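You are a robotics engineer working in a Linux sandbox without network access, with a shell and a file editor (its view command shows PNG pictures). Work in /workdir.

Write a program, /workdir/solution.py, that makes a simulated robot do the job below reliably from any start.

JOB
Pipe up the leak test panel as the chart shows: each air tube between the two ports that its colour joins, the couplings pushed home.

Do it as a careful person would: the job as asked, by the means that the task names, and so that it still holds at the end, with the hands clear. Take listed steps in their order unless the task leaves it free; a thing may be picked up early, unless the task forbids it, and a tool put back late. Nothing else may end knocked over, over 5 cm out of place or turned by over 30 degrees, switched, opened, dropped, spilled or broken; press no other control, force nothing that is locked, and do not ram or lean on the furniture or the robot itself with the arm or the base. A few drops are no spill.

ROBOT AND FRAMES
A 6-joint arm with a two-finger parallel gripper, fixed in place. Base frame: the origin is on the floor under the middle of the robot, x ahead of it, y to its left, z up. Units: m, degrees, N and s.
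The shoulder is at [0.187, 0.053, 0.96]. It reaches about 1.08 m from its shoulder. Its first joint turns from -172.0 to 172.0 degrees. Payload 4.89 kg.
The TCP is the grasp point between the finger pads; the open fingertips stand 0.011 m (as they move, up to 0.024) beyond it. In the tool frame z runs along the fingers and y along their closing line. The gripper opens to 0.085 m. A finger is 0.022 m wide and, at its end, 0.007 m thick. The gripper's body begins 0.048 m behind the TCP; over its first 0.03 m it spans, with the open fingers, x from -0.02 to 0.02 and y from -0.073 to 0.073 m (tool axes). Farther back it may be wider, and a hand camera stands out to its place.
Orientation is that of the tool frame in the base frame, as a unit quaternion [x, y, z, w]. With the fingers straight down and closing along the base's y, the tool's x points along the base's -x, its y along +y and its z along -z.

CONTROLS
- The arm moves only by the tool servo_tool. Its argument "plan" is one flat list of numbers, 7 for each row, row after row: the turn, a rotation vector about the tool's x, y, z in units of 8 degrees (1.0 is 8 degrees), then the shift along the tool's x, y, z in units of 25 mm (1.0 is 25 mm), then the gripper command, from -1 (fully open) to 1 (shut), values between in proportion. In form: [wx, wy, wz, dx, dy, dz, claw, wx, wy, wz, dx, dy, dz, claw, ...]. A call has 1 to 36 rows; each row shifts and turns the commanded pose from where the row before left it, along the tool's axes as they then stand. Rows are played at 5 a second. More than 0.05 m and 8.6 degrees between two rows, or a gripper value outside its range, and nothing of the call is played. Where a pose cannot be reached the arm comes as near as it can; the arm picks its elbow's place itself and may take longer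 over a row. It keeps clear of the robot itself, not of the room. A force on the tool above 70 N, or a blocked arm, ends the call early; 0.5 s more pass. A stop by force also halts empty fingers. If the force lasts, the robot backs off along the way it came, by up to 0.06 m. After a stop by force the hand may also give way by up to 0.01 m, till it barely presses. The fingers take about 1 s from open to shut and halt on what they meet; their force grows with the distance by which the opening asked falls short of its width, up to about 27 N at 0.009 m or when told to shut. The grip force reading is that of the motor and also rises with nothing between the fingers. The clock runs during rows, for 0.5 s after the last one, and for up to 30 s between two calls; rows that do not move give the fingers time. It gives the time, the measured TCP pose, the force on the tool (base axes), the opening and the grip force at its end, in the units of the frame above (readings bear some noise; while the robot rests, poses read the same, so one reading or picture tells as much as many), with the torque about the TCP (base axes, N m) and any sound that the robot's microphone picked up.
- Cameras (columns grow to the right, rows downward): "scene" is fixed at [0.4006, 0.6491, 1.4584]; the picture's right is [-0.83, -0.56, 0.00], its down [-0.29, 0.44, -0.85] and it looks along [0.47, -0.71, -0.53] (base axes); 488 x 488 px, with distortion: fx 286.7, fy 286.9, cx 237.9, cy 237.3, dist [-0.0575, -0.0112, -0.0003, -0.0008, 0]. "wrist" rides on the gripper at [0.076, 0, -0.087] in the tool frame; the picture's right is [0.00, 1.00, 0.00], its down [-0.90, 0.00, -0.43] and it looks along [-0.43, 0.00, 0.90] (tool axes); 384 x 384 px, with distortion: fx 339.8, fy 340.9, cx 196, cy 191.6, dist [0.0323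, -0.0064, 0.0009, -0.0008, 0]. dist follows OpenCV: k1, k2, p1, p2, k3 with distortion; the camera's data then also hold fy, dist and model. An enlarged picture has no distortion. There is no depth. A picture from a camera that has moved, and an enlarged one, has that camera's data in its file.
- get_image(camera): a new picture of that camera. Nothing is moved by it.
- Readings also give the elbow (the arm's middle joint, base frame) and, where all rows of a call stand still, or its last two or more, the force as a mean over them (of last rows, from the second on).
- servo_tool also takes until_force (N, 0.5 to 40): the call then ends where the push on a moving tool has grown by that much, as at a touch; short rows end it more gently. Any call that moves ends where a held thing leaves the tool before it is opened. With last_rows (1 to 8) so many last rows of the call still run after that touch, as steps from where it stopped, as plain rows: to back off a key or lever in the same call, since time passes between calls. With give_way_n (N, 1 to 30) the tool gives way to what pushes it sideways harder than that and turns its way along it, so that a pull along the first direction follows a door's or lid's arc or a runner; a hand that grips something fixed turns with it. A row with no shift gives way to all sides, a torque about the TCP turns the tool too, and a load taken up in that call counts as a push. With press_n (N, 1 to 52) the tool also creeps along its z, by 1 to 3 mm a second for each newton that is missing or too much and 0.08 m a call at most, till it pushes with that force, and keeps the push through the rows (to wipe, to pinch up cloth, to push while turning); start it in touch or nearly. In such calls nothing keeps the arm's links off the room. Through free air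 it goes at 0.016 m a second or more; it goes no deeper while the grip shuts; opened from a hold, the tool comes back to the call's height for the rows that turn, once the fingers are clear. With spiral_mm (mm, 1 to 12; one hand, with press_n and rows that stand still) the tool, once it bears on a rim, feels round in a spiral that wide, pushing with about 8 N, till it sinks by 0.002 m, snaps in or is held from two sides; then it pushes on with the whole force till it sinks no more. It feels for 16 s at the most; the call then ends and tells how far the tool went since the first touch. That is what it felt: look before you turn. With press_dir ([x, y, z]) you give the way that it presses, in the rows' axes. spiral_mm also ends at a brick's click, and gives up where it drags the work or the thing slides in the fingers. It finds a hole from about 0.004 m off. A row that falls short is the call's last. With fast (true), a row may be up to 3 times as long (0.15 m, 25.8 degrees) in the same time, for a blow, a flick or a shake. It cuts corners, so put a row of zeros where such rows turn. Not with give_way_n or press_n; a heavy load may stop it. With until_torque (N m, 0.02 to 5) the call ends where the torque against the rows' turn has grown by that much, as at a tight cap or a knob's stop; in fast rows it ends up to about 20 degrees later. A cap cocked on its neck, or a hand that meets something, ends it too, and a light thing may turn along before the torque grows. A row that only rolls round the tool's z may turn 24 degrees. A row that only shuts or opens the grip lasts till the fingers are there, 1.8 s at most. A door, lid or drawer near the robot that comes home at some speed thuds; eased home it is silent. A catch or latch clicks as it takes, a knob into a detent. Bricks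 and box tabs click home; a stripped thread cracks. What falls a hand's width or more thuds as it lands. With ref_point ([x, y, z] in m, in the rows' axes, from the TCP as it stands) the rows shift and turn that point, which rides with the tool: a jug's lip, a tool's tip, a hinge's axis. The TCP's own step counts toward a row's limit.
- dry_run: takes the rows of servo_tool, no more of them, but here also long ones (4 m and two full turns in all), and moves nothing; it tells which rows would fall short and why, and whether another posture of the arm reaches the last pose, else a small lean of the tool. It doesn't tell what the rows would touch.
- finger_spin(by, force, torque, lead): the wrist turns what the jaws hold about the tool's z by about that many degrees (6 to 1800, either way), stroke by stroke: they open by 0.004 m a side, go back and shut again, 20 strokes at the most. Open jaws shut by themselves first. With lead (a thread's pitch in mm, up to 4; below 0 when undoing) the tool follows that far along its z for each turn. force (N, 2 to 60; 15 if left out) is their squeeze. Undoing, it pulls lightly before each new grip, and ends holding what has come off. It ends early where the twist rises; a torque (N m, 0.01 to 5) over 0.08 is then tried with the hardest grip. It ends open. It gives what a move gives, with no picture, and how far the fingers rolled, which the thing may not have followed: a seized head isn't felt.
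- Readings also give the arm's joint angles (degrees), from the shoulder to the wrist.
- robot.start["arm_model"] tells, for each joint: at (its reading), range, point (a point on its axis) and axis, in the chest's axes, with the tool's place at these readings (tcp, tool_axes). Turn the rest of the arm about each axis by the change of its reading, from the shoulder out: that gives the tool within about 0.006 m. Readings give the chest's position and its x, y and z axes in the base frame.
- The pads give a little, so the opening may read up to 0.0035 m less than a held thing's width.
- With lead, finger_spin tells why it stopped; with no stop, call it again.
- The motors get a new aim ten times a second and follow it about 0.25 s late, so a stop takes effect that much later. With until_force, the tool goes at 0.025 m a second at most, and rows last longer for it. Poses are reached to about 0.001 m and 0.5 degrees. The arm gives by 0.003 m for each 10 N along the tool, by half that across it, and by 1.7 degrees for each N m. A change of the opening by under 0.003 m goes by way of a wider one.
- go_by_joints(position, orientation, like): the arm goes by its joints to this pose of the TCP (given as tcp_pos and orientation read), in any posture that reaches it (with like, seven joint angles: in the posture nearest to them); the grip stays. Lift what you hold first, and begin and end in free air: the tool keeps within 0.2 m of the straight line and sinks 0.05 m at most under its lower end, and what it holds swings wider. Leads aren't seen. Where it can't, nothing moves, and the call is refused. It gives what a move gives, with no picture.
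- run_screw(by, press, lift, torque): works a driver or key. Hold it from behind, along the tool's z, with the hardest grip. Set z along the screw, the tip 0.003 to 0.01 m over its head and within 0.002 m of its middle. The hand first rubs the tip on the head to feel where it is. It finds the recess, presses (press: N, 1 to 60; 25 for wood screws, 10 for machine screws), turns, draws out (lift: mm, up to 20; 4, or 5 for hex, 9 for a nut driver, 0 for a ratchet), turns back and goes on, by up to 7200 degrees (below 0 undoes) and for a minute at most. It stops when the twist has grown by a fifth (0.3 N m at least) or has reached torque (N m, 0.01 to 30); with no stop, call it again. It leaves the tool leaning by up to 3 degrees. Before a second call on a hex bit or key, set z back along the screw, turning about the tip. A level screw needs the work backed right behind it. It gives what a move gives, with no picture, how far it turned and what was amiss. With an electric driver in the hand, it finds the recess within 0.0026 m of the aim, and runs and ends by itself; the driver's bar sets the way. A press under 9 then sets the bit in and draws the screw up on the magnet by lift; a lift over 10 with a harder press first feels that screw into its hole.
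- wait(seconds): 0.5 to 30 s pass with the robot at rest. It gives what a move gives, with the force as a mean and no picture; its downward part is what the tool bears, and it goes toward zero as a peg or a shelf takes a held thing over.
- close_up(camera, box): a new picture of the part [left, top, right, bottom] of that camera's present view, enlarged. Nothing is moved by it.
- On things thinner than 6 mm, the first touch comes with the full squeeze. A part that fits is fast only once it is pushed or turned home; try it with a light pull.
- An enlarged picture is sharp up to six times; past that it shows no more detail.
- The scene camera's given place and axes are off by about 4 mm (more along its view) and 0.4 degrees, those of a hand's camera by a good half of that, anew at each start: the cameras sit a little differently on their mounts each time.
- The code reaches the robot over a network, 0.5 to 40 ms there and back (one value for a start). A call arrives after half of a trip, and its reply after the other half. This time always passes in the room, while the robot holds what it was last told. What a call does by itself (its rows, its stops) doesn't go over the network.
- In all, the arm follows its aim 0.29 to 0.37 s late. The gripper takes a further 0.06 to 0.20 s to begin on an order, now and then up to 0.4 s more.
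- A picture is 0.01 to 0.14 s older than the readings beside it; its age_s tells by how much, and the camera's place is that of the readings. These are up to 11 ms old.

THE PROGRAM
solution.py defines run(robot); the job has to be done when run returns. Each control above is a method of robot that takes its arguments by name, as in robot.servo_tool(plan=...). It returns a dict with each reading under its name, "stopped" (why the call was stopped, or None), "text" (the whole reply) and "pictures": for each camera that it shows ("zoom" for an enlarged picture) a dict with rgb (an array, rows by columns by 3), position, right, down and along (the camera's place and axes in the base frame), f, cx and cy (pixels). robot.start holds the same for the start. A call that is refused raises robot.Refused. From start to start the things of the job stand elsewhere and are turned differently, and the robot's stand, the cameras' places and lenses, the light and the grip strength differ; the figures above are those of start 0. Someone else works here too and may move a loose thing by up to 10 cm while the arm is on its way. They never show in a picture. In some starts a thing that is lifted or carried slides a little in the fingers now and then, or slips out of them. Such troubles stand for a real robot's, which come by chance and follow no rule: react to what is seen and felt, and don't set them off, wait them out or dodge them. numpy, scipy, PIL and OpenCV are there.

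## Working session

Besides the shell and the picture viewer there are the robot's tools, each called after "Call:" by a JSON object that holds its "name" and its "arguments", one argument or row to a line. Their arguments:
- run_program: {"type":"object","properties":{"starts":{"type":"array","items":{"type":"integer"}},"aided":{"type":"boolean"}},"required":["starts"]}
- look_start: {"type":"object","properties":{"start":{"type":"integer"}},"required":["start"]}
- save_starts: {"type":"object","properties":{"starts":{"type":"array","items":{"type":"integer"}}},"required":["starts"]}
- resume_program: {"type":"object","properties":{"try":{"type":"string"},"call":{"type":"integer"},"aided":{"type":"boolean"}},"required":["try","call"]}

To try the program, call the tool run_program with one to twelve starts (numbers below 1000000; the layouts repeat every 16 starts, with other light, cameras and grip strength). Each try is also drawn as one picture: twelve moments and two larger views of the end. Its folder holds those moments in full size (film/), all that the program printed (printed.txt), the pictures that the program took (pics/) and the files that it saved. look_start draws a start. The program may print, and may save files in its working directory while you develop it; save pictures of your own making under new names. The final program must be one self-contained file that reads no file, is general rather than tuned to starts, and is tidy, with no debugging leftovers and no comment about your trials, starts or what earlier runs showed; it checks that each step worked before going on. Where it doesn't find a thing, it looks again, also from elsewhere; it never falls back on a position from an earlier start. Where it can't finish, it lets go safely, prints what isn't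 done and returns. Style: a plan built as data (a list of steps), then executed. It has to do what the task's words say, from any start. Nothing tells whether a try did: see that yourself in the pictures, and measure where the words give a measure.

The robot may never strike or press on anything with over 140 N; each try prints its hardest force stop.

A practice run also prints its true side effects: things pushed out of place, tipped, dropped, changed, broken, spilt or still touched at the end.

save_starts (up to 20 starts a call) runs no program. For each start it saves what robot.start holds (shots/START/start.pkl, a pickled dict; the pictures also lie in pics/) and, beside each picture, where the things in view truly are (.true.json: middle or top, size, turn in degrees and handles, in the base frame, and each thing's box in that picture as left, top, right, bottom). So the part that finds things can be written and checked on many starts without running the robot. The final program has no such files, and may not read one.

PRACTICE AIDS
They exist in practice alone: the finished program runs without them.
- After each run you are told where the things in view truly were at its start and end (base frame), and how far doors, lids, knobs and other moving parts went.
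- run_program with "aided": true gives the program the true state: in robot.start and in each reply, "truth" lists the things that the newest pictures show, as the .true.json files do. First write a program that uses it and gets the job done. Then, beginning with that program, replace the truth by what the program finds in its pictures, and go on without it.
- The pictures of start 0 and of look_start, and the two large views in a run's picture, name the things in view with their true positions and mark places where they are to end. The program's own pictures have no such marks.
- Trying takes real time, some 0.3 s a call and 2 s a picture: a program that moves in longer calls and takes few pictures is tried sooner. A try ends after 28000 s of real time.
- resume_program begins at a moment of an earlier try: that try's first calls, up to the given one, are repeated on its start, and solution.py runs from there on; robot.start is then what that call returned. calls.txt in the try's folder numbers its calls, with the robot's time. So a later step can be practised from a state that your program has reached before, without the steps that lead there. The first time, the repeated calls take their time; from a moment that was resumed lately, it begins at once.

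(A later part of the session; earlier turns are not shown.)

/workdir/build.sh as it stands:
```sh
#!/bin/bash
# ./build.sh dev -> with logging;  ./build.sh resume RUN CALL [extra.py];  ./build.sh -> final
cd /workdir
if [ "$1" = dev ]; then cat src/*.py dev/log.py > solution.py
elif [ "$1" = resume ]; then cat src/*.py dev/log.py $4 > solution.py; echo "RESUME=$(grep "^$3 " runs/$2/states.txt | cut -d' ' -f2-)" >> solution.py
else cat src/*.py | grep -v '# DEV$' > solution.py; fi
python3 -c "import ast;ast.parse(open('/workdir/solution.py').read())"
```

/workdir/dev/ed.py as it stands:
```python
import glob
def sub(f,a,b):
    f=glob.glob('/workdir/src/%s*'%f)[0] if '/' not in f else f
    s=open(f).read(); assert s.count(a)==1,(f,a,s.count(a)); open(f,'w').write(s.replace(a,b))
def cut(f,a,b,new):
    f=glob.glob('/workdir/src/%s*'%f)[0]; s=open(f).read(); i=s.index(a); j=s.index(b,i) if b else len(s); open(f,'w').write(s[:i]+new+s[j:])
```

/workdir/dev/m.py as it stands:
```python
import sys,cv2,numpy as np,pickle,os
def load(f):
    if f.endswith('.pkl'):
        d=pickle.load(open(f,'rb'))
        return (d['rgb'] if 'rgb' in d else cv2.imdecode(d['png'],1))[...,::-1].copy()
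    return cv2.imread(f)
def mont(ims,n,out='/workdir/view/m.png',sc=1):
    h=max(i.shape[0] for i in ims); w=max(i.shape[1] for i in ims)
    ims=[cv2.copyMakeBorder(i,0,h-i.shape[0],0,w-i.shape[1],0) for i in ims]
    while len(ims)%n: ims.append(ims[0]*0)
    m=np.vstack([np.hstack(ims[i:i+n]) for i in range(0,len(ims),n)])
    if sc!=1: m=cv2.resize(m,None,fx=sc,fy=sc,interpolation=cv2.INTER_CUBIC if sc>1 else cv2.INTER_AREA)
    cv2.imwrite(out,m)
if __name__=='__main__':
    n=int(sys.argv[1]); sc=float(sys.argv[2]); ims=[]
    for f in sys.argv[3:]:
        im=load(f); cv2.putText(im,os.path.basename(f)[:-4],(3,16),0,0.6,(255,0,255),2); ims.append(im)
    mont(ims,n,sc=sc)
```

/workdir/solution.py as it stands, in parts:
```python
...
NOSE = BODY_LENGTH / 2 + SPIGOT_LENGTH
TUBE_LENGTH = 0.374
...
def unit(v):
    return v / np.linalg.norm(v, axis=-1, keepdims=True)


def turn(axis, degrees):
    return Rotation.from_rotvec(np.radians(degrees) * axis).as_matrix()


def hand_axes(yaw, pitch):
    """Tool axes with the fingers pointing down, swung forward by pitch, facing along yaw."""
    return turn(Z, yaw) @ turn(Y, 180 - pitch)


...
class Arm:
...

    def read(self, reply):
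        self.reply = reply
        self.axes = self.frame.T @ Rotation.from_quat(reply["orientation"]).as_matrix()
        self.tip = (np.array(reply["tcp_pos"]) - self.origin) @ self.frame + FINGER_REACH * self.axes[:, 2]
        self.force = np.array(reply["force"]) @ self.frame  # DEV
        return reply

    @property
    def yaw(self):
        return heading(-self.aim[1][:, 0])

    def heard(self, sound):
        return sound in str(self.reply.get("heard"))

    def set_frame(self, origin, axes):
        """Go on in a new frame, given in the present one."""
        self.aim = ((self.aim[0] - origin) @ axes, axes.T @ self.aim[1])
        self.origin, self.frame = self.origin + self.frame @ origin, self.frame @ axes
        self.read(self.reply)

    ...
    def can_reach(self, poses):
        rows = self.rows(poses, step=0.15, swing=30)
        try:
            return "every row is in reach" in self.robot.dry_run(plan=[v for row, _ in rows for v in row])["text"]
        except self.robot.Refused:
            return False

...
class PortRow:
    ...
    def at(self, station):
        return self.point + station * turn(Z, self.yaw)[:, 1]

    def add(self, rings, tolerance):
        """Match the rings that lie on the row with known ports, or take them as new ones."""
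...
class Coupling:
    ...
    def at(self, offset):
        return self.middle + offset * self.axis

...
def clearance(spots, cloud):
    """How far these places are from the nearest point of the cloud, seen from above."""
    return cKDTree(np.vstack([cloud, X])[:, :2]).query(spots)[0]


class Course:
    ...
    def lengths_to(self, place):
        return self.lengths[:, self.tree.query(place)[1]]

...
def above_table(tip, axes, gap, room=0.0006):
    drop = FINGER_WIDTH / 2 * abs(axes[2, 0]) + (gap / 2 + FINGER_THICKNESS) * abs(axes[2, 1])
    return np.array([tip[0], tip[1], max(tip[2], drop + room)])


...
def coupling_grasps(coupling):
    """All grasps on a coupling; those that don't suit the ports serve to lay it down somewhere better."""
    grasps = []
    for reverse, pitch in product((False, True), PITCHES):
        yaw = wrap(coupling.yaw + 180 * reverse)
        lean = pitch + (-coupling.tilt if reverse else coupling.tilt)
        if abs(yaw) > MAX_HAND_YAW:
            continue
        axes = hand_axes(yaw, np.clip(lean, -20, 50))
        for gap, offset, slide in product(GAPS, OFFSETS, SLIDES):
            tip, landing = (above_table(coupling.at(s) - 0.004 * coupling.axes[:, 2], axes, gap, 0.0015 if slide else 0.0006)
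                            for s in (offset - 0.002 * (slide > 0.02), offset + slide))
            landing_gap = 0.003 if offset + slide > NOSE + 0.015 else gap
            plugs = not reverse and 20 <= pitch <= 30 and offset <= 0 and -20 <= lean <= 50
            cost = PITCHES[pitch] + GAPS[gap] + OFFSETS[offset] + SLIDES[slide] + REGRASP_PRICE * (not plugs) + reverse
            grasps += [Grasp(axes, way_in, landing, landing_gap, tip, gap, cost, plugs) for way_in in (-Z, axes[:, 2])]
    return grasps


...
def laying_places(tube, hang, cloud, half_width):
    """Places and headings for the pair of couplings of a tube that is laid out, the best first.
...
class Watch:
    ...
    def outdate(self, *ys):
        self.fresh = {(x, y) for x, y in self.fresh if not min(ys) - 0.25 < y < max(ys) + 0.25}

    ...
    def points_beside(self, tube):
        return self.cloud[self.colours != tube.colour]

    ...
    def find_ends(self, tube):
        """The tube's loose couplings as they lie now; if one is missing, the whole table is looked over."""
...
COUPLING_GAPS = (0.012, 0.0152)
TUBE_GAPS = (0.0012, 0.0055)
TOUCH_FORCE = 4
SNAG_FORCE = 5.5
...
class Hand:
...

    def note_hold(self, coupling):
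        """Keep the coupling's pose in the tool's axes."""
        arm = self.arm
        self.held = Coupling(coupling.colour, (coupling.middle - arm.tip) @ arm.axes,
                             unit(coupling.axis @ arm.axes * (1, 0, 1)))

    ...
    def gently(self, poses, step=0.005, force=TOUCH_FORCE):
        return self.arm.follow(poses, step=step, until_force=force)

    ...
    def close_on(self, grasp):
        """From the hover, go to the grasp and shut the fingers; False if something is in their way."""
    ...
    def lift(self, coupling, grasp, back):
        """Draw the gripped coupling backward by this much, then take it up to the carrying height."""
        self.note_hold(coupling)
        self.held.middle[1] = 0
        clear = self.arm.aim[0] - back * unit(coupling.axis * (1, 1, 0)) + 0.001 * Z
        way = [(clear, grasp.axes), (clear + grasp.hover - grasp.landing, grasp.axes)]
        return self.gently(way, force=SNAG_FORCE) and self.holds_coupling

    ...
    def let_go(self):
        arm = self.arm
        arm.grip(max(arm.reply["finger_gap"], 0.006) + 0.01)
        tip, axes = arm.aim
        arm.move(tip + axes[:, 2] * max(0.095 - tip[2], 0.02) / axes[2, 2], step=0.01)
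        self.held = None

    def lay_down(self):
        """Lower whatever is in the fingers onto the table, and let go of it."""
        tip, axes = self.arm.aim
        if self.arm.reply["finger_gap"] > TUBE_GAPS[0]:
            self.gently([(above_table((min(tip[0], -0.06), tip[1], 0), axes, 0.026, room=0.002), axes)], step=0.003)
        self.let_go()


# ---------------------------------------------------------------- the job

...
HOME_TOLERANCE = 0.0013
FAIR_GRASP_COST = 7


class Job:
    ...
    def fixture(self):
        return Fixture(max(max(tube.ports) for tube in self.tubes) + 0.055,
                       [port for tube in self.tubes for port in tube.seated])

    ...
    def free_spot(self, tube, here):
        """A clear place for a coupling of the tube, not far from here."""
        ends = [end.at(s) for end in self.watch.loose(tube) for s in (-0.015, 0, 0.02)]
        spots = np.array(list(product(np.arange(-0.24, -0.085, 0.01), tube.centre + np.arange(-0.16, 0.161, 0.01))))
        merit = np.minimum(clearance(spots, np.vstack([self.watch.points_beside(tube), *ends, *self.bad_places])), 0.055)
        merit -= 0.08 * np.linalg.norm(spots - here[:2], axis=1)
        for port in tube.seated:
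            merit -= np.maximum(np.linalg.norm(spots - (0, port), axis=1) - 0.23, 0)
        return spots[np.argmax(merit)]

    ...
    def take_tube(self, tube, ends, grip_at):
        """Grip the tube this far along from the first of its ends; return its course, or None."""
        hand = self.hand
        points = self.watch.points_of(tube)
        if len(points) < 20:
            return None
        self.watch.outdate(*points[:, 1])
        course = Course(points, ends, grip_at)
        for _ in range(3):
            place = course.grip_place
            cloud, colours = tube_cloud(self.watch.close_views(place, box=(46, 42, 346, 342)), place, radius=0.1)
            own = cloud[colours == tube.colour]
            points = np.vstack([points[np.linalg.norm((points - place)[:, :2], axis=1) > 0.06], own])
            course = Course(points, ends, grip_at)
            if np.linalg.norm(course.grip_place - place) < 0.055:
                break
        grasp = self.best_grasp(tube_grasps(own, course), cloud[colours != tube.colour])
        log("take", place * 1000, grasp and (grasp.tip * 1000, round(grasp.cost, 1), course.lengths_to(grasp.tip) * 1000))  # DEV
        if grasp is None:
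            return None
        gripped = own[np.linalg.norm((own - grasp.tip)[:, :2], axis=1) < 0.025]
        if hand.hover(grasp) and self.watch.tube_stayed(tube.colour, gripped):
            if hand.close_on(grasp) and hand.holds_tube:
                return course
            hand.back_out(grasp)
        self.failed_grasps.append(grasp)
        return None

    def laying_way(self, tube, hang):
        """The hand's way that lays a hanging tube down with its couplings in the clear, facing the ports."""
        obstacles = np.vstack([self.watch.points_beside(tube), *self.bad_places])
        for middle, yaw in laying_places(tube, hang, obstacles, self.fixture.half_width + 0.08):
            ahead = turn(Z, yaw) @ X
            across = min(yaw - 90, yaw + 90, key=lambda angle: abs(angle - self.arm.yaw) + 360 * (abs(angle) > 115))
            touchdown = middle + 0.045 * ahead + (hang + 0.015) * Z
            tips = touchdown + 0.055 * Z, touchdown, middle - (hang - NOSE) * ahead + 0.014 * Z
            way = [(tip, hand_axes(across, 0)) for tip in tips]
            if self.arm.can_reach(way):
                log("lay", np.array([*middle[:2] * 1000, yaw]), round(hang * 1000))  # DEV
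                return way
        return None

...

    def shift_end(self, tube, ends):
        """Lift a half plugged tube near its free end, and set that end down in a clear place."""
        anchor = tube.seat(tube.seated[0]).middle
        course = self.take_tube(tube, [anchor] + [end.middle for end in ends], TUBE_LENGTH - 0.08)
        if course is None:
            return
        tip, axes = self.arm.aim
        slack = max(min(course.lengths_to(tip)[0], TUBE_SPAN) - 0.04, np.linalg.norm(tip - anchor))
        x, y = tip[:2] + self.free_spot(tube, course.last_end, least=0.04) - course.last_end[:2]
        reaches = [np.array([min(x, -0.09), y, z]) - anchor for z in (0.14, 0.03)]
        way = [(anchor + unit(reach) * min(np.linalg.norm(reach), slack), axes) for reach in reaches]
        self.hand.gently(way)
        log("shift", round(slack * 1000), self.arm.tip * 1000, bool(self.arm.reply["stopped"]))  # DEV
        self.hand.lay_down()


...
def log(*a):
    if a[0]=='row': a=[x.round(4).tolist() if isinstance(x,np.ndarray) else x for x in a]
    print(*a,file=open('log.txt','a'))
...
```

View /workdir/view/m.png

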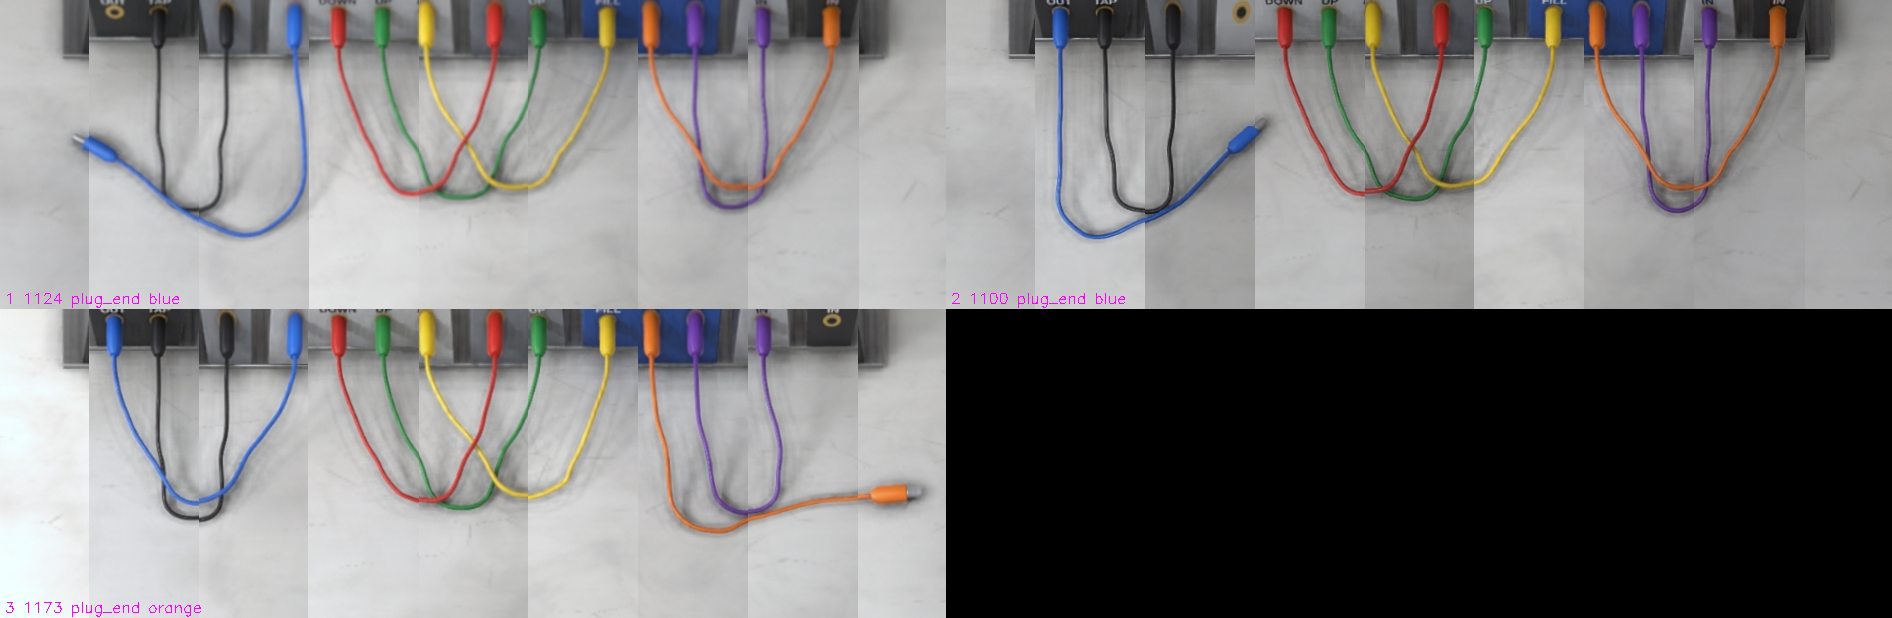

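Call:
{"name": "run_program", "arguments": {
  "starts": [24,25,26,27,28,29,31]
}}

```text
start 24: the program ran to its end; ended at 1709 s after 1111 calls; force stops 0; side effects: none; picture: runs/015_start24/film.png
truly, at the start (base frame, m): blue air tube middle [0.66, 0.269, 0.743]; blue coupling middle [0.76, 0.231, 0.747], turned -123.0 degrees; blue coupling middle [0.735, 0.193, 0.747], turned -123.0 degrees; black air tube middle [0.703, 0.053, 0.743]; black coupling middle [0.802, 0.012, 0.747], turned -100.0 degrees; red air tube middle [0.701, 0.4, 0.743]; red coupling middle [0.807, 0.405, 0.747], turned -100.0 degrees; red coupling middle [0.799, 0.359, 0.747], turned -100.0 degrees; green air tube middle [0.722, -0.066, 0.743]; yellow air tube middle [0.676, 0.127, 0.743]; yellow coupling middle [0.781, 0.146, 0.747], turned -92.0 degrees; yellow coupling middle [0.779, 0.1, 0.747], turned -92.0 degrees; orange air tube middle [0.639, -0.302, 0.743]; purple air tube middle [0.588, -0.203, 0.743]; purple coupling middle [0.681, -0.232, 0.747], turned -91.0 degrees
truly, at the end (base frame, m): blue air tube middle [0.769, 0.266, 0.768]; blue coupling middle [0.865, 0.346, 0.786], turned -90.0 degrees; blue coupling middle [0.865, 0.182, 0.786], turned -90.0 degrees; black air tube middle [0.764, 0.276, 0.768]; black coupling middle [0.865, 0.244, 0.786], turned 90.0 degrees; black coupling middle [0.865, 0.306, 0.786], turned 90.0 degrees; red air tube middle [0.768, 0.068, 0.766]; red coupling middle [0.865, 0.142, 0.786], turned -90.0 degrees; red coupling middle [0.865, 0.0, 0.785], turned -90.0 degrees; green air tube middle [0.768, 0.031, 0.764]; green coupling middle [0.865, 0.102, 0.786], turned -90.0 degrees; green coupling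 middle [0.865, -0.04, 0.786], turned -90.0 degrees; yellow air tube middle [0.771, -0.019, 0.764]; yellow coupling middle [0.865, 0.062, 0.786], turned -90.0 degrees; yellow coupling middle [0.865, -0.102, 0.785], turned -90.0 degrees; orange air tube middle [0.77, -0.223, 0.767]
All couplings are home.

start 25: the program ran to its end; ended at 1571 s after 1054 calls; force stops 0; side effects: none; picture: runs/015_start25/film.png
truly, at the start (base frame, m): blue air tube middle [0.682, 0.113, 0.743]; blue coupling middle [0.787, 0.092, 0.747], turned -114.0 degrees; blue coupling middle [0.768, 0.05, 0.747], turned -114.0 degrees; black air tube middle [0.694, -0.161, 0.743]; black coupling middle [0.791, -0.115, 0.747], turned -77.0 degrees; black coupling middle [0.801, -0.16, 0.747], turned -77.0 degrees; red air tube middle [0.761, 0.284, 0.743]; red coupling middle [0.832, 0.205, 0.747], turned -126.0 degrees; green air tube middle [0.774, -0.177, 0.744]; green coupling middle [0.875, -0.142, 0.747], turned -84.0 degrees; green coupling middle [0.881, -0.188, 0.747], turned -83.0 degrees; yellow air tube middle [0.778, 0.022, 0.743]; yellow coupling middle [0.861, 0.093, 0.747], turned -82.0 degrees; yellow coupling middle [0.867, 0.048, 0.747], turned -82.0 degrees; orange air tube middle [0.675, -0.459, 0.743]; orange coupling middle [0.773, -0.417, 0.747], turned -80.0 degrees
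truly, at the end (base frame, m): blue air tube middle [0.819, 0.115, 0.767]; blue coupling middle [0.915, 0.032, 0.785], turned -89.0 degrees; black air tube middle [0.814, 0.127, 0.764]; black coupling middle [0.915, 0.156, 0.786], turned -90.0 degrees; black coupling middle [0.915, 0.094, 0.786], turned -90.0 degrees; red air tube middle [0.818, -0.082, 0.766]; red coupling middle [0.915, -0.008, 0.786], turned -90.0 degrees; red coupling middle [0.915, -0.15, 0.786], turned -90.0 degrees; green air tube middle [0.819, -0.118, 0.764]; green coupling middle [0.915, -0.048, 0.786], turned -90.0 degrees; green coupling middle [0.915, -0.19, 0.786], turned -90.0 degrees; yellow air tube middle [0.826, -0.184, 0.765]; yellow coupling middle [0.915, -0.088, 0.786], turned -90.0 degrees; yellow coupling middle [0.915, -0.252, 0.786], turned -90.0 degrees; orange air tube middle [0.82, -0.373, 0.769]; purple air tube middle [0.814, -0.365, 0.764]
All couplings are home.

start 26: the program ran to its end; ended at 2052 s after 1315 calls; force stops 0; side effects: none; picture: runs/015_start26/film.png
truly, at the start (base frame, m): blue air tube middle [0.404, 0.598, 0.743]; blue coupling middle [0.452, 0.693, 0.747], turned -39.0 degrees; blue coupling middle [0.488, 0.664, 0.747], turned -39.0 degrees; black air tube middle [0.506, 0.44, 0.743]; black coupling middle [0.571, 0.524, 0.747], turned -50.0 degrees; black coupling middle [0.6, 0.489, 0.747], turned -50.0 degrees; red air tube middle [0.281, 0.611, 0.743]; red coupling middle [0.354, 0.688, 0.747], turned -56.0 degrees; red coupling middle [0.38, 0.65, 0.747], turned -56.0 degrees; green air tube middle [0.669, 0.345, 0.743]; green coupling middle [0.68, 0.451, 0.747], turned -18.0 degrees; green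 coupling middle [0.723, 0.436, 0.747], turned -18.0 degrees; yellow air tube middle [0.438, 0.478, 0.743]; yellow coupling middle [0.5, 0.565, 0.747], turned -48.0 degrees; yellow coupling middle [0.53, 0.531, 0.747], turned -48.0 degrees; orange air tube middle [0.767, 0.256, 0.744]
truly, at the end (base frame, m): blue air tube middle [0.429, 0.66, 0.768]; blue coupling middle [0.438, 0.786, 0.786], turned -45.0 degrees; blue coupling middle [0.554, 0.67, 0.786], turned -45.0 degrees; black air tube middle [0.416, 0.665, 0.763]; black coupling middle [0.466, 0.758, 0.785], turned -45.0 degrees; black coupling middle [0.51, 0.714, 0.786], turned -45.0 degrees; red air tube middle [0.565, 0.522, 0.766]; red coupling middle [0.582, 0.642, 0.786], turned -45.0 degrees; red coupling middle [0.682, 0.541, 0.786], turned -45.0 degrees; green air tube middle [0.591, 0.496, 0.764]; green coupling middle [0.61, 0.614, 0.786], turned -45.0 degrees; green coupling middle [0.711, 0.513, 0.786], turned -45.0 degrees; yellow air tube middle [0.629, 0.461, 0.765]; yellow coupling middle [0.638, 0.585, 0.785], turned -45.0 degrees; yellow coupling middle [0.755, 0.469, 0.786], turned -45.0 degrees; orange air tube middle [0.773, 0.317, 0.771]
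All couplings are home.

start 27: the program ran to its end; ended at 2026 s after 1304 calls; force stops 0; side effects: none; picture: runs/015_start27/film.png
truly, at the start (base frame, m): blue air tube middle [0.697, 0.176, 0.743]; blue coupling middle [0.803, 0.176, 0.747], turned -103.0 degrees; blue coupling middle [0.794, 0.131, 0.747], turned -102.0 degrees; black air tube middle [0.698, -0.06, 0.744]; black coupling middle [0.805, -0.065, 0.747], turned -101.0 degrees; black coupling middle [0.793, -0.108, 0.747], turned -106.0 degrees; red air tube middle [0.623, 0.258, 0.743]; red coupling middle [0.725, 0.232, 0.747], turned -117.0 degrees; red coupling middle [0.704, 0.188, 0.747], turned -118.0 degrees; green air tube middle [0.626, -0.21, 0.743]; green coupling middle [0.724, -0.17, 0.747], turned -79.0 degrees; green coupling middle [0.732, -0.215, 0.747], turned -82.0 degrees; yellow air tube middle [0.717, 0.012, 0.743]; yellow coupling middle [0.812, 0.062, 0.747], turned -73.0 degrees; orange air tube middle [0.722, -0.403, 0.743]; orange coupling middle [0.825, -0.378, 0.747], turned -89.0 degrees
truly, at the end (base frame, m): blue air tube middle [0.769, 0.163, 0.769]; blue coupling middle [0.865, 0.246, 0.785], turned -91.0 degrees; black air tube middle [0.764, 0.18, 0.765]; black coupling middle [0.865, 0.206, 0.786], turned -90.0 degrees; black coupling middle [0.865, 0.144, 0.786], turned -90.0 degrees; red air tube middle [0.768, -0.031, 0.765]; red coupling middle [0.865, 0.042, 0.785], turned -91.0 degrees; red coupling middle [0.865, -0.1, 0.786], turned -90.0 degrees; green air tube middle [0.769, -0.068, 0.764]; green coupling middle [0.865, 0.002, 0.786], turned -90.0 degrees; green coupling middle [0.865, -0.14, 0.786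], turned -90.0 degrees; yellow air tube middle [0.771, -0.118, 0.765]; yellow coupling middle [0.865, -0.038, 0.786], turned -90.0 degrees; yellow coupling middle [0.865, -0.202, 0.785], turned -89.0 degrees; orange air tube middle [0.77, -0.323, 0.768]; orange coupling middle [0.865, -0.242, 0.786], turned -90.0 degrees
All couplings are home.

start 28: the program ran to its end; ended at 1862 s after 1220 calls; force stops 0; side effects: none; picture: runs/015_start28/film.png
truly, at the start (base frame, m): blue air tube middle [0.644, 0.184, 0.744]; blue coupling middle [0.741, 0.202, 0.747], turned -98.0 degrees; blue coupling middle [0.751, 0.186, 0.747], turned -79.0 degrees; black air tube middle [0.642, -0.009, 0.743]; black coupling middle [0.737, 0.039, 0.747], turned -76.0 degrees; black coupling middle [0.748, -0.005, 0.747], turned -76.0 degrees; red air tube middle [0.693, 0.261, 0.745]; red coupling middle [0.76, 0.343, 0.747], turned -54.0 degrees; red coupling middle [0.788, 0.307, 0.747], turned -52.0 degrees; green air tube middle [0.72, -0.13, 0.743]; green coupling middle [0.809, -0.071, 0.747], turned -69.0 degrees; green coupling middle [0.825, -0.114, 0.747], turned -69.0 degrees; yellow air tube middle [0.708, 0.07, 0.743]; yellow coupling middle [0.792, 0.133, 0.747], turned -62.0 degrees; yellow coupling middle [0.813, 0.092, 0.747], turned -62.0 degrees; orange air tube middle [0.696, -0.283, 0.743]
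truly, at the end (base frame, m): blue air tube middle [0.77, 0.266, 0.768]; blue coupling middle [0.865, 0.346, 0.786], turned -90.0 degrees; blue coupling middle [0.866, 0.182, 0.786], turned -90.0 degrees; black air tube middle [0.764, 0.273, 0.764]; black coupling middle [0.865, 0.306, 0.786], turned -90.0 degrees; black coupling middle [0.865, 0.244, 0.786], turned -90.0 degrees; red air tube middle [0.769, 0.073, 0.765]; red coupling middle [0.865, 0.142, 0.785], turned -91.0 degrees; red coupling middle [0.865, 0.0, 0.786], turned -91.0 degrees; green air tube middle [0.769, 0.033, 0.765]; green coupling middle [0.865, 0.102, 0.786], turned -90.0 degrees; green coupling middle [0.865, -0.04, 0.786], turned -90.0 degrees; yellow air tube middle [0.771, -0.016, 0.766]; yellow coupling middle [0.866, 0.062, 0.786], turned -90.0 degrees; yellow coupling middle [0.865, -0.102, 0.786], turned -90.0 degrees; orange air tube middle [0.77, -0.223, 0.769]
All couplings are home.

start 29: the program ran to its end; ended at 2062 s after 1331 calls; force stops 0; side effects: none; picture: runs/015_start29/film.png
truly, at the start (base frame, m): blue air tube middle [0.763, 0.172, 0.744]; blue coupling middle [0.864, 0.209, 0.747], turned -83.0 degrees; blue coupling middle [0.87, 0.161, 0.747], turned -83.0 degrees; black air tube middle [0.735, -0.006, 0.743]; black coupling middle [0.841, 0.01, 0.747], turned -94.0 degrees; black coupling middle [0.838, -0.036, 0.747], turned -94.0 degrees; red air tube middle [0.668, 0.293, 0.743]; red coupling middle [0.774, 0.292, 0.747], turned -103.0 degrees; red coupling middle [0.764, 0.248, 0.747], turned -103.0 degrees; green air tube middle [0.739, -0.14, 0.743]; green coupling middle [0.839, -0.103, 0.747], turned -82.0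 degrees; green coupling middle [0.845, -0.148, 0.747], turned -82.0 degrees; yellow air tube middle [0.774, 0.136, 0.744]; yellow coupling middle [0.88, 0.103, 0.747], turned -118.0 degrees; yellow coupling middle [0.847, 0.065, 0.747], turned -120.0 degrees; orange air tube middle [0.629, -0.304, 0.743]
truly, at the end (base frame, m): blue air tube middle [0.821, 0.224, 0.767]; blue coupling middle [0.915, 0.296, 0.786], turned -90.0 degrees; blue coupling middle [0.915, 0.132, 0.786], turned -90.0 degrees; black air tube middle [0.82, 0.228, 0.771]; black coupling middle [0.915, 0.194, 0.786], turned 91.0 degrees; black coupling middle [0.915, 0.256, 0.786], turned 91.0 degrees; red air tube middle [0.818, 0.019, 0.766]; red coupling middle [0.915, 0.092, 0.786], turned -90.0 degrees; red coupling middle [0.915, -0.05, 0.786], turned -90.0 degrees; green air tube middle [0.819, -0.017, 0.763]; green coupling middle [0.915, 0.052, 0.786], turned -90.0 degrees; green coupling middle [0.915, -0.09, 0.785], turned -90.0 degrees; yellow air tube middle [0.821, -0.069, 0.765]; yellow coupling middle [0.915, 0.012, 0.786], turned -90.0 degrees; yellow coupling middle [0.915, -0.152, 0.785], turned -90.0 degrees; orange air tube middle [0.82, -0.273, 0.768]
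All couplings are home.

start 31: the program ran to its end; ended at 1817 s after 1145 calls; force stops 0; side effects: none; picture: runs/015_start31/film.png
truly, at the start (base frame, m): blue air tube middle [0.694, 0.18, 0.746]; blue coupling middle [0.792, 0.205, 0.747], turned 108.0 degrees; blue coupling middle [0.796, 0.161, 0.747], turned 76.0 degrees; black air tube middle [0.727, 0.013, 0.743]; black coupling middle [0.833, -0.003, 0.747], turned -111.0 degrees; black coupling middle [0.816, -0.046, 0.747], turned -111.0 degrees; red air tube middle [0.739, 0.265, 0.743]; red coupling middle [0.835, 0.311, 0.747], turned -77.0 degrees; red coupling middle [0.846, 0.266, 0.747], turned -77.0 degrees; green air tube middle [0.685, -0.098, 0.743]; green coupling middle [0.792, -0.106, 0.747], turned -107.0 degrees; green coupling middle [0.778, -0.15, 0.747], turned -107.0 degrees; yellow air tube middle [0.705, 0.109, 0.743]; yellow coupling middle [0.818, 0.102, 0.747], turned -101.0 degrees; yellow coupling middle [0.792, 0.06, 0.747], turned -101.0 degrees; orange air tube middle [0.639, -0.287, 0.743]
truly, at the end (base frame, m): blue air tube middle [0.82, 0.214, 0.771]; blue coupling middle [0.915, 0.132, 0.786], turned 90.0 degrees; blue coupling middle [0.915, 0.296, 0.786], turned 90.0 degrees; black air tube middle [0.814, 0.225, 0.764]; black coupling middle [0.915, 0.256, 0.786], turned -90.0 degrees; black coupling middle [0.915, 0.194, 0.786], turned -90.0 degrees; red air tube middle [0.818, 0.02, 0.77]; red coupling middle [0.915, -0.05, 0.786], turned 90.0 degrees; red coupling middle [0.915, 0.092, 0.786], turned 90.0 degrees; green air tube middle [0.819, -0.017, 0.764]; green coupling middle [0.915, 0.052, 0.786], turned -90.0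 degrees; green coupling middle [0.915, -0.09, 0.785], turned -90.0 degrees; yellow air tube middle [0.821, -0.069, 0.765]; yellow coupling middle [0.915, 0.012, 0.786], turned -90.0 degrees; yellow coupling middle [0.915, -0.152, 0.786], turned -90.0 degrees; orange air tube middle [0.821, -0.273, 0.764]
All couplings are home.
```

```bash
cd /workdir; python3 dev/s.py '015_*' | grep -v '^   ok' | sed -E 's/ (hov|dn)[^ ]+//g' | cut -c1-220
```

```text
== 015_start24
   seated n=15 min fit 0.64 shape 0.74 dx -0.7
== 015_start25
1001 inspect orange v224 seated orange 1 0.9 0.88 <0,0,0> seated orange 1 0.0 0.5 <0,0,0> seated orange 3 0.92 0.86 <-1,0,0>
   seated n=15 min fit 0.0 shape 0.5 dx -1.2
== 015_start26
905 plug_end purple v205 port -0.264 at<-136,-214,8> -2 -1 Gc6.6 p20 off-2 sl34 gap20/20 F slide <0,0,0> F g143 !stop 949 stopped in row 14: the held thing left the tool; the commanded pose is now the measured one lift s
   seated n=23 min fit 0.72 shape 0.76 dx -1.1
== 015_start27
1046 plug_end blue v233 port 0.326 at<-141,284,7> 10 -1 Gc2.4 p20 off0 sl0 gap26/26 F g14 lift stopped <0,0,0>
   seated n=19 min fit 0.72 shape 0.76 dx -1.2
== 015_start28
1074 plug_end blue v238 port 0.162 at<-150,133,7> -69 -2 Gc3.3 p20 off0 sl-12 gap26/26 F slide <1,0,2> F g138 hold 0.75 <2,1,0> -0.6 enter<-6,-1,2> T spiral<2,0,1> None push<0,0,0> snap T pull0.1 T
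1154 inspect red v257 seated red 1 0.93 0.9 <-1,1,0> press Gc0.0 p20 off0 sl0 gap26/26 F g14 push<-1,0,0> None T seated red 1 0.91 0.9 <-1,1,0> seated red 1 0.92 0.9 <-2,0,0> press Gc0.0 p20 off0 sl0 gap26/26 F g14 push<
   seated n=16 min fit 0.69 shape 0.76 dx -1.5
== 015_start29
175 lay_out black v45 take <-264,24,0> <-263,35,1>, 1.1, <180,199> F g034 lay <-100,345,0> 202 laid F <-59,343,270> 0.0032
938 plug_end red v205 port -0.02 at<-178,83,8> -58 1 Gc4.3 p20 off-2 sl24 gap26/26 F slide <0,0,-1> F g141 hold 0.71 <-1,-1,0> -3.1 enter<-1,0,-1> T push<-5,0,-1> None T pull-0.1 T seated red 1 0.93 0.9 <-5,0,0> press Gc
1126 plug_end blue v246 port 0.326 at<-156,254,10> 16 0 Gc6.5 p20 off-2 sl24 gap20/20 F slide <0,0,1> F g14 hold 0.83 <1,-1,0> -4.7 enter<-5,0,0> T spiral<3,2,4> None push<7,1,4> snap T pull-0.1 T seated blue 1 0.89 0.8 
1235 inspect orange v267 seated orange 1 0.91 0.89 <0,0,0> seated orange 1 0.88 0.8 <-1,0,0> press Gc0.0 p20 off0 sl0 gap26/26 F g139 push<-1,0,0> None T seated orange 1 0.92 0.88 <-1,0,0>
1291 inspect blue v281 seated blue 1 0.89 0.8 <-1,0,0> press Gc2.2 p30 off0 sl0 gap26/26 F g14 push<-1,0,0> None T seated blue 1 0.89 0.81 <-1,0,0> seated blue 1 0.91 0.81 <-1,0,0>
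   seated n=21 min fit 0.72 shape 0.76 dx -5.2
== 015_start31
630 lay_out yellow v143 take <-285,165,0> <-286,167,1>, 3.0, <188,191> F g013 lay <-130,-100,0> 196 laid F <-297,-98,12> 0.0009
896 plug_end red v201 port 0.122 at<-103,133,8> 53 -1 Gc0.0 p20 off0 sl0 gap26/26 F g134 hold 0.67 <0,0,0> -0.8 enter<-7,0,1> T spiral<5,0,0> snap push<0,0,0> None T pull-0.1 T
1092 inspect orange v241 seated orange 1 0.92 0.89 <0,0,0> seated orange 1 0.0 0.54 <0,0,0> seated orange 3 0.92 0.89 <0,0,0>
   seated n=15 min fit 0.0 shape 0.54 dx -0.9
```

```bash
cd /workdir; grep -h '!short' runs/015_*/log.txt | cut -c1-150 | head -5; for s in 24 25 26 27 28 29 31; do echo -n "$s:$(grep -c '!short' runs/015_start$s/log.txt) "; done; echo; grep -A12 '^CP 175' runs/015_start29/log.txt | grep -E '!|laid' | cut -c1-200; ls runs/015_start29/pics | tail -4; cd dev; cat > verify.py <<'EOF'
# crops of the last picture of each port taken by the program itself (works for the final build too)
import sys,glob,json,cv2,numpy as np
from m import mont
rows=[]
for d in sorted(x for a in sys.argv[1:] for x in glob.glob('/workdir/runs/%s/pics'%a)):
    F=sorted(glob.glob(d+'/*zoom*.png'),key=lambda f:int(f.split('/')[-1].split('_')[0]))[-40:]
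    C=[json.load(open(f[:-4]+'.json')) for f in F]
    ref=max(C[-14:],key=lambda c:sum(np.dot(c['along'],o['along'])>0.9995 for o in C[-14:]))
    last={}
    for f,c in zip(F,C):
        if np.dot(c['along'],ref['along'])>0.9995 and np.dot(c['right'],ref['right'])>0.999 and abs(c['position'][2]-ref['position'][2])<0.012:
            y=np.dot(c['position'],ref['right']); k=next((k for k in last if abs(k-y)<0.015),y); last[k]=f
    ims=[cv2.imread(last[k])[188:308,146:238] for k in sorted(last)]
    ims+=[ims[0]*0]*(15-len(ims)); cv2.putText(ims[-1],d.split('/')[3][9:],(2,60),0,0.8,(255,255,255),2)
    rows.append(np.hstack(ims[-15:]))
mont(rows,1)
EOF
python3 verify.py '015_*'
```

```text
  !short 50 out of reach, approached as far as the arm can: row 16 (row 16: joint 3 at its end (1 is at the shoulder); short by 0.006 m and 1.0 degree
  !short 205 out of reach, approached as far as the arm can: row 11 (row 11: joint 3 at its end (1 is at the shoulder); short by 0.011 m and 1.0 degre
  !short 263 out of reach, approached as far as the arm can: row 8 (row 8: joint 3 at its end (1 is at the shoulder); short by 0.009 m and 1.0 degrees
  !short 812 out of reach, approached as far as the arm can: row 9 (row 9: joint 3 at its end (1 is at the shoulder); short by 0.009 m and 1.0 degrees
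  !short 969 out of reach, approached as far as the arm can: row 10 (row 10: joint 3 at its end (1 is at the shoulder); short by 0.008 m and 1.0 degre
24:6 25:10 26:7 27:6 28:6 29:20 31:15 
  !short 216 out of reach, approached as far as the arm can: row 36 (row 36: joint 3 at its end (1 is at the shoulder); short by 0.004 m and 0.0 degrees)
laid False [-58.8 343.1 269.7] 0.0032
  !short 224 out of reach, approached as far as the arm can: row 6 (row 6: joint 3 at its end (1 is at the shoulder); short by 0.023 m and 3.0 degrees)
982_zoom.json
982_zoom.png
986_zoom.json
986_zoom.png
```

View /workdir/view/m.png

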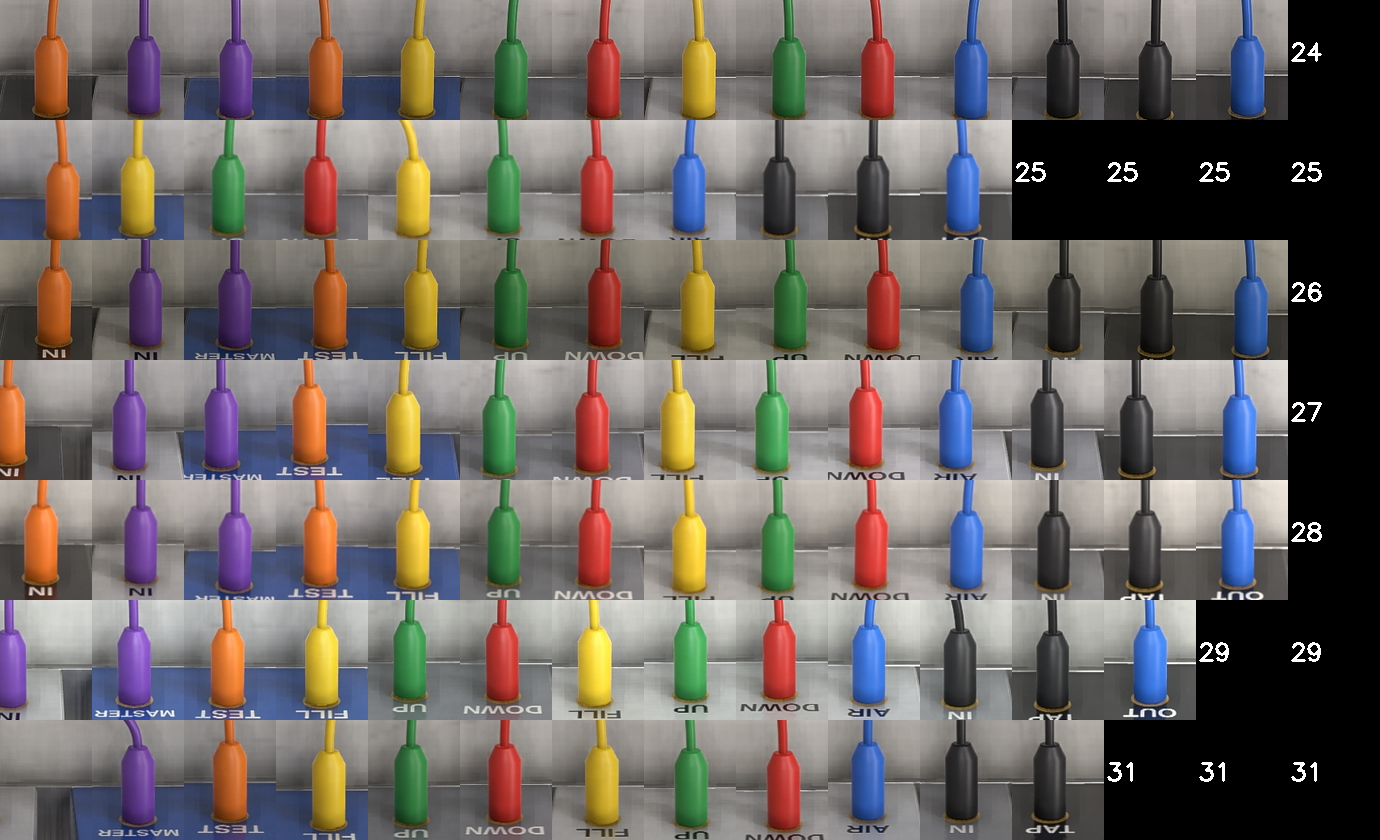

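```bash
cd /workdir/dev; cat > verify.py <<'EOF'
# top-view crops of the last picture of each port taken by the program itself (works for the final build too)
import sys,glob,json,cv2,numpy as np
from m import mont
PY=np.array([.326,.286,.224,.162,.122,.082,.042,-.02,-.06,-.122,-.162,-.202,-.264,-.326])
rows=[]
for d in sorted(x for a in sys.argv[1:] for x in glob.glob('/workdir/runs/%s/pics'%a)):
    F=sorted(glob.glob(d+'/*zoom*.png'),key=lambda f:int(f.split('/')[-1].split('_')[0]))[-50:]
    C=[{k:np.array(v) for k,v in json.load(open(f[:-4]+'.json')).items()} for f in F]
    ref=max(C[-14:],key=lambda c:sum(c['along']@o['along']>0.9995 for o in C[-14:]))
    on=[c for c in C[-20:] if c['along']@ref['along']>0.9995]
    Y=np.mean([c['right'] for c in on],0)*(1,1,0); Y/=np.linalg.norm(Y); X=np.cross(Y,(0,0,1))
    T=np.array([c['position']+0.25*c['along'] for c in on]); ys=T@Y
    y0=max((ys[:,None]-PY).ravel(),key=lambda o:np.sum(np.exp(-(np.abs(ys[:,None]-o-PY).min(1)/0.003)**2)))
    O=X*(np.median(T@X)+0.045)+Y*y0+(0,0,np.median(T[:,2]))
    ims=[]
    for p in PY:
        y,x=np.meshgrid(p+np.linspace(0.018,-0.018,84),np.linspace(0.012,-0.04,120))
        P=O+x[...,None]*X+y[...,None]*Y; im=np.zeros((120,84,3),np.uint8)
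        for f,c in list(zip(F,C))[::-1]:
            q=(P-c['position'])@np.column_stack([c['right'],c['down'],c['along']]); uv=q[...,:2]/q[...,2:]*c['f']+(c['cx'],c['cy'])
            if abs(c['f']-ref['f'])<5 and 25<uv[60,42].min() and uv[60,42].max()<350 and c['along']@ref['along']>0.98:
                im=cv2.remap(cv2.imread(f),uv.astype(np.float32),None,cv2.INTER_LINEAR); break
        else:
            for f,c in list(zip(F,C))[::-1]:
                q=(P-c['position'])@np.column_stack([c['right'],c['down'],c['along']]); uv=q[...,:2]/q[...,2:]*c['f']+(c['cx'],c['cy'])
                if abs(c['f']-ref['f'])<5 and 25<uv[60,42].min() and uv[60,42].max()<350:
                    im=cv2.remap(cv2.imread(f),uv.astype(np.float32),None,cv2.INTER_LINEAR); break
        ims.append(im)
    ims.append(ims[0]*0); cv2.putText(ims[-1],d.split('/')[3][9:],(2,60),0,0.8,(255,255,255),2)
    rows.append(np.hstack(ims))
mont(rows,1)
EOF
python3 verify.py 015_start25 015_start29 015_start31
python3 - <<'EOF'
from ed import *
sub('20','''    def heard(self, sound):''','''    @property
    def lost_hold(self):
        return "left the tool" in str(self.reply["stopped"])

    def heard(self, sound):''')
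sub('68','TUBE_GAPS = (0.0012, 0.0055)\n','TUBE_GAP = 0.0055\n')
cut('68','''    @property
    def holds_tube''','    def note_hold','')
sub('68','+ 0.001 * Z\n        way','+ 0.001 * Z\n        way')
cut('68','        clear = self.arm.aim[0] - back','        return self.gently(way, force=SNAG','''        raised = self.arm.aim[0] + 0.005 * Z
        clear = raised - back * unit(coupling.axis * (1, 1, 0))
        way = [(tip, grasp.axes) for tip in (raised, clear, clear + grasp.hover - grasp.landing)]
''')
cut('68','''        if self.arm.reply["finger_gap"] > TUBE_GAPS[0]:''','        self.let_go()\n\n\n','''        if not self.arm.lost_hold and (self.held is None or self.holds_coupling):
            x = min(tip[0], -0.03 - 0.5 * tip[2])
            self.gently([(above_table((x, tip[1], 0), axes, 0.026, room=0.002), axes)], step=0.003)
''')
sub('70','hand.close_on(grasp) and hand.holds_tube','hand.close_on(grasp) and self.arm.reply["finger_gap"] < TUBE_GAP')
cut('70','    def laying_way','    def shift_end','''    def lay_tube(self, tube, hang):
        """Lay a hanging tube down with its couplings in the clear, facing the ports; return their place, or None."""
        obstacles = np.vstack([self.watch.points_beside(tube), *self.bad_places])
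        for middle, yaw in laying_places(tube, hang, obstacles, self.fixture.half_width + 0.08):
            ahead = turn(Z, yaw) @ X
            across = min(yaw - 90, yaw + 90, key=lambda angle: abs(angle - self.arm.yaw) + 360 * (abs(angle) > 115))
            touchdown = middle + 0.045 * ahead + (hang + 0.015) * Z
            tips = touchdown + 0.055 * Z, touchdown, middle - (hang - NOSE) * ahead + 0.014 * Z
            way = [(tip, hand_axes(across, 0)) for tip in tips]
            if self.arm.can_reach([(tip + REACH_MARGIN * X, axes) for tip, axes in way]):
                log("lay", np.array([*middle[:2] * 1000, yaw]), round(hang * 1000))  # DEV
                return middle if self.hand.gently(way, step=0.01) else None
        return None

    def relay(self, tube, ends):
        """Lift a loose tube by its bend till it hangs free of the others, and lay it before its ports."""
        course = self.take_tube(tube, [end.middle for end in ends], TUBE_LENGTH / 2)
        if course is None:
            return False
        tip, axes = self.arm.aim
        off_middle = min(abs(course.lengths_to(tip).min() - TUBE_LENGTH / 2), 0.12)
        hang = TUBE_LENGTH / 2 + off_middle + 0.008
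        top = np.array([-0.2, (tip[1] + np.mean([end[1] for end in course.ends])) / 2, hang + 0.08])
        place = self.lay_tube(tube, hang) if self.hand.gently([(top, axes)], step=0.01) else None
        log("laid", place is not None, self.arm.tip * 1000, self.arm.reply["finger_gap"])  # DEV
        self.watch.outdate(tip[1], tube.centre, self.arm.tip[1])
        self.hand.lay_down()
        log("there", [end.middle * 1000 for end in self.watch.find_ends(tube)])  # DEV
        return place is not None and any(np.linalg.norm(end.middle - place) < 0.09 for end in self.watch.find_ends(tube))

''')
sub('70','FAIR_GRASP_COST = 7\n','FAIR_GRASP_COST = 7\nREACH_MARGIN = 0.025\n')
EOF
cd ..; ./build.sh; awk 'length>120{print FILENAME": "FNR": "length}' solution.py; grep -n "log(\|DEV\|RESUME\|Spy" solution.py; wc -l solution.py
```

```text
solution.py: 885: 125
solution.py: 1442: 121
solution.py: 1555: 121
1591 solution.py
```

View /workdir/view/m.png

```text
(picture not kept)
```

```bash
cd /workdir/dev; python3 - <<'EOF'
from ed import *
sub('60','''            tip, landing = (above_table(coupling.at(s) - 0.004 * coupling.axes[:, 2], axes, gap, 0.0015 if slide else 0.0006)
''','''            room = 0.0015 if slide else 0.0006
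            tip, landing = (above_table(coupling.at(s) - 0.004 * coupling.axes[:, 2], axes, gap, room)
''')
sub('70','''        merit = np.minimum(clearance(spots, np.vstack([self.watch.points_beside(tube), *ends, *self.bad_places])), 0.055)
        merit -= 0.08 * np.linalg.norm(spots - here[:2], axis=1)
''','''        obstacles = np.vstack([self.watch.points_beside(tube), *ends, *self.bad_places])
        merit = np.minimum(clearance(spots, obstacles), 0.055) - 0.08 * np.linalg.norm(spots - here[:2], axis=1)
''')
sub('70','''        return place is not None and any(np.linalg.norm(end.middle - place) < 0.09 for end in self.watch.find_ends(tube))
''','''        if place is None:
            return False
        return any(np.linalg.norm(end.middle - place) < 0.09 for end in self.watch.find_ends(tube))
''')
EOF
cd ..; ./build.sh; awk 'length>120{print FILENAME": "FNR": "length}' solution.py; python3 - <<'EOF'
import ast,re
s=open('/workdir/solution.py').read(); t=ast.parse(s); names=set()
for n in ast.walk(t):
    if isinstance(n,(ast.FunctionDef,ast.ClassDef)): names.add(n.name)
    elif isinstance(n,ast.alias): names.add(n.asname or n.name)
    elif isinstance(n,ast.Name) and isinstance(n.ctx,ast.Store): names.add(n.id)
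    elif isinstance(n,ast.Attribute) and isinstance(n.ctx,ast.Store): names.add(n.attr)
print('used once:',[n for n in names if len(re.findall(r'\b%s\b'%re.escape(n),s))<2]); print(re.findall(r'.*\.error\b.*',s))
EOF
./build.sh dev; cp -r src old/src_016
```

```text
used once: []
['        self.error = np.median(np.abs(errors(best.x)[:xy.size]))']
```

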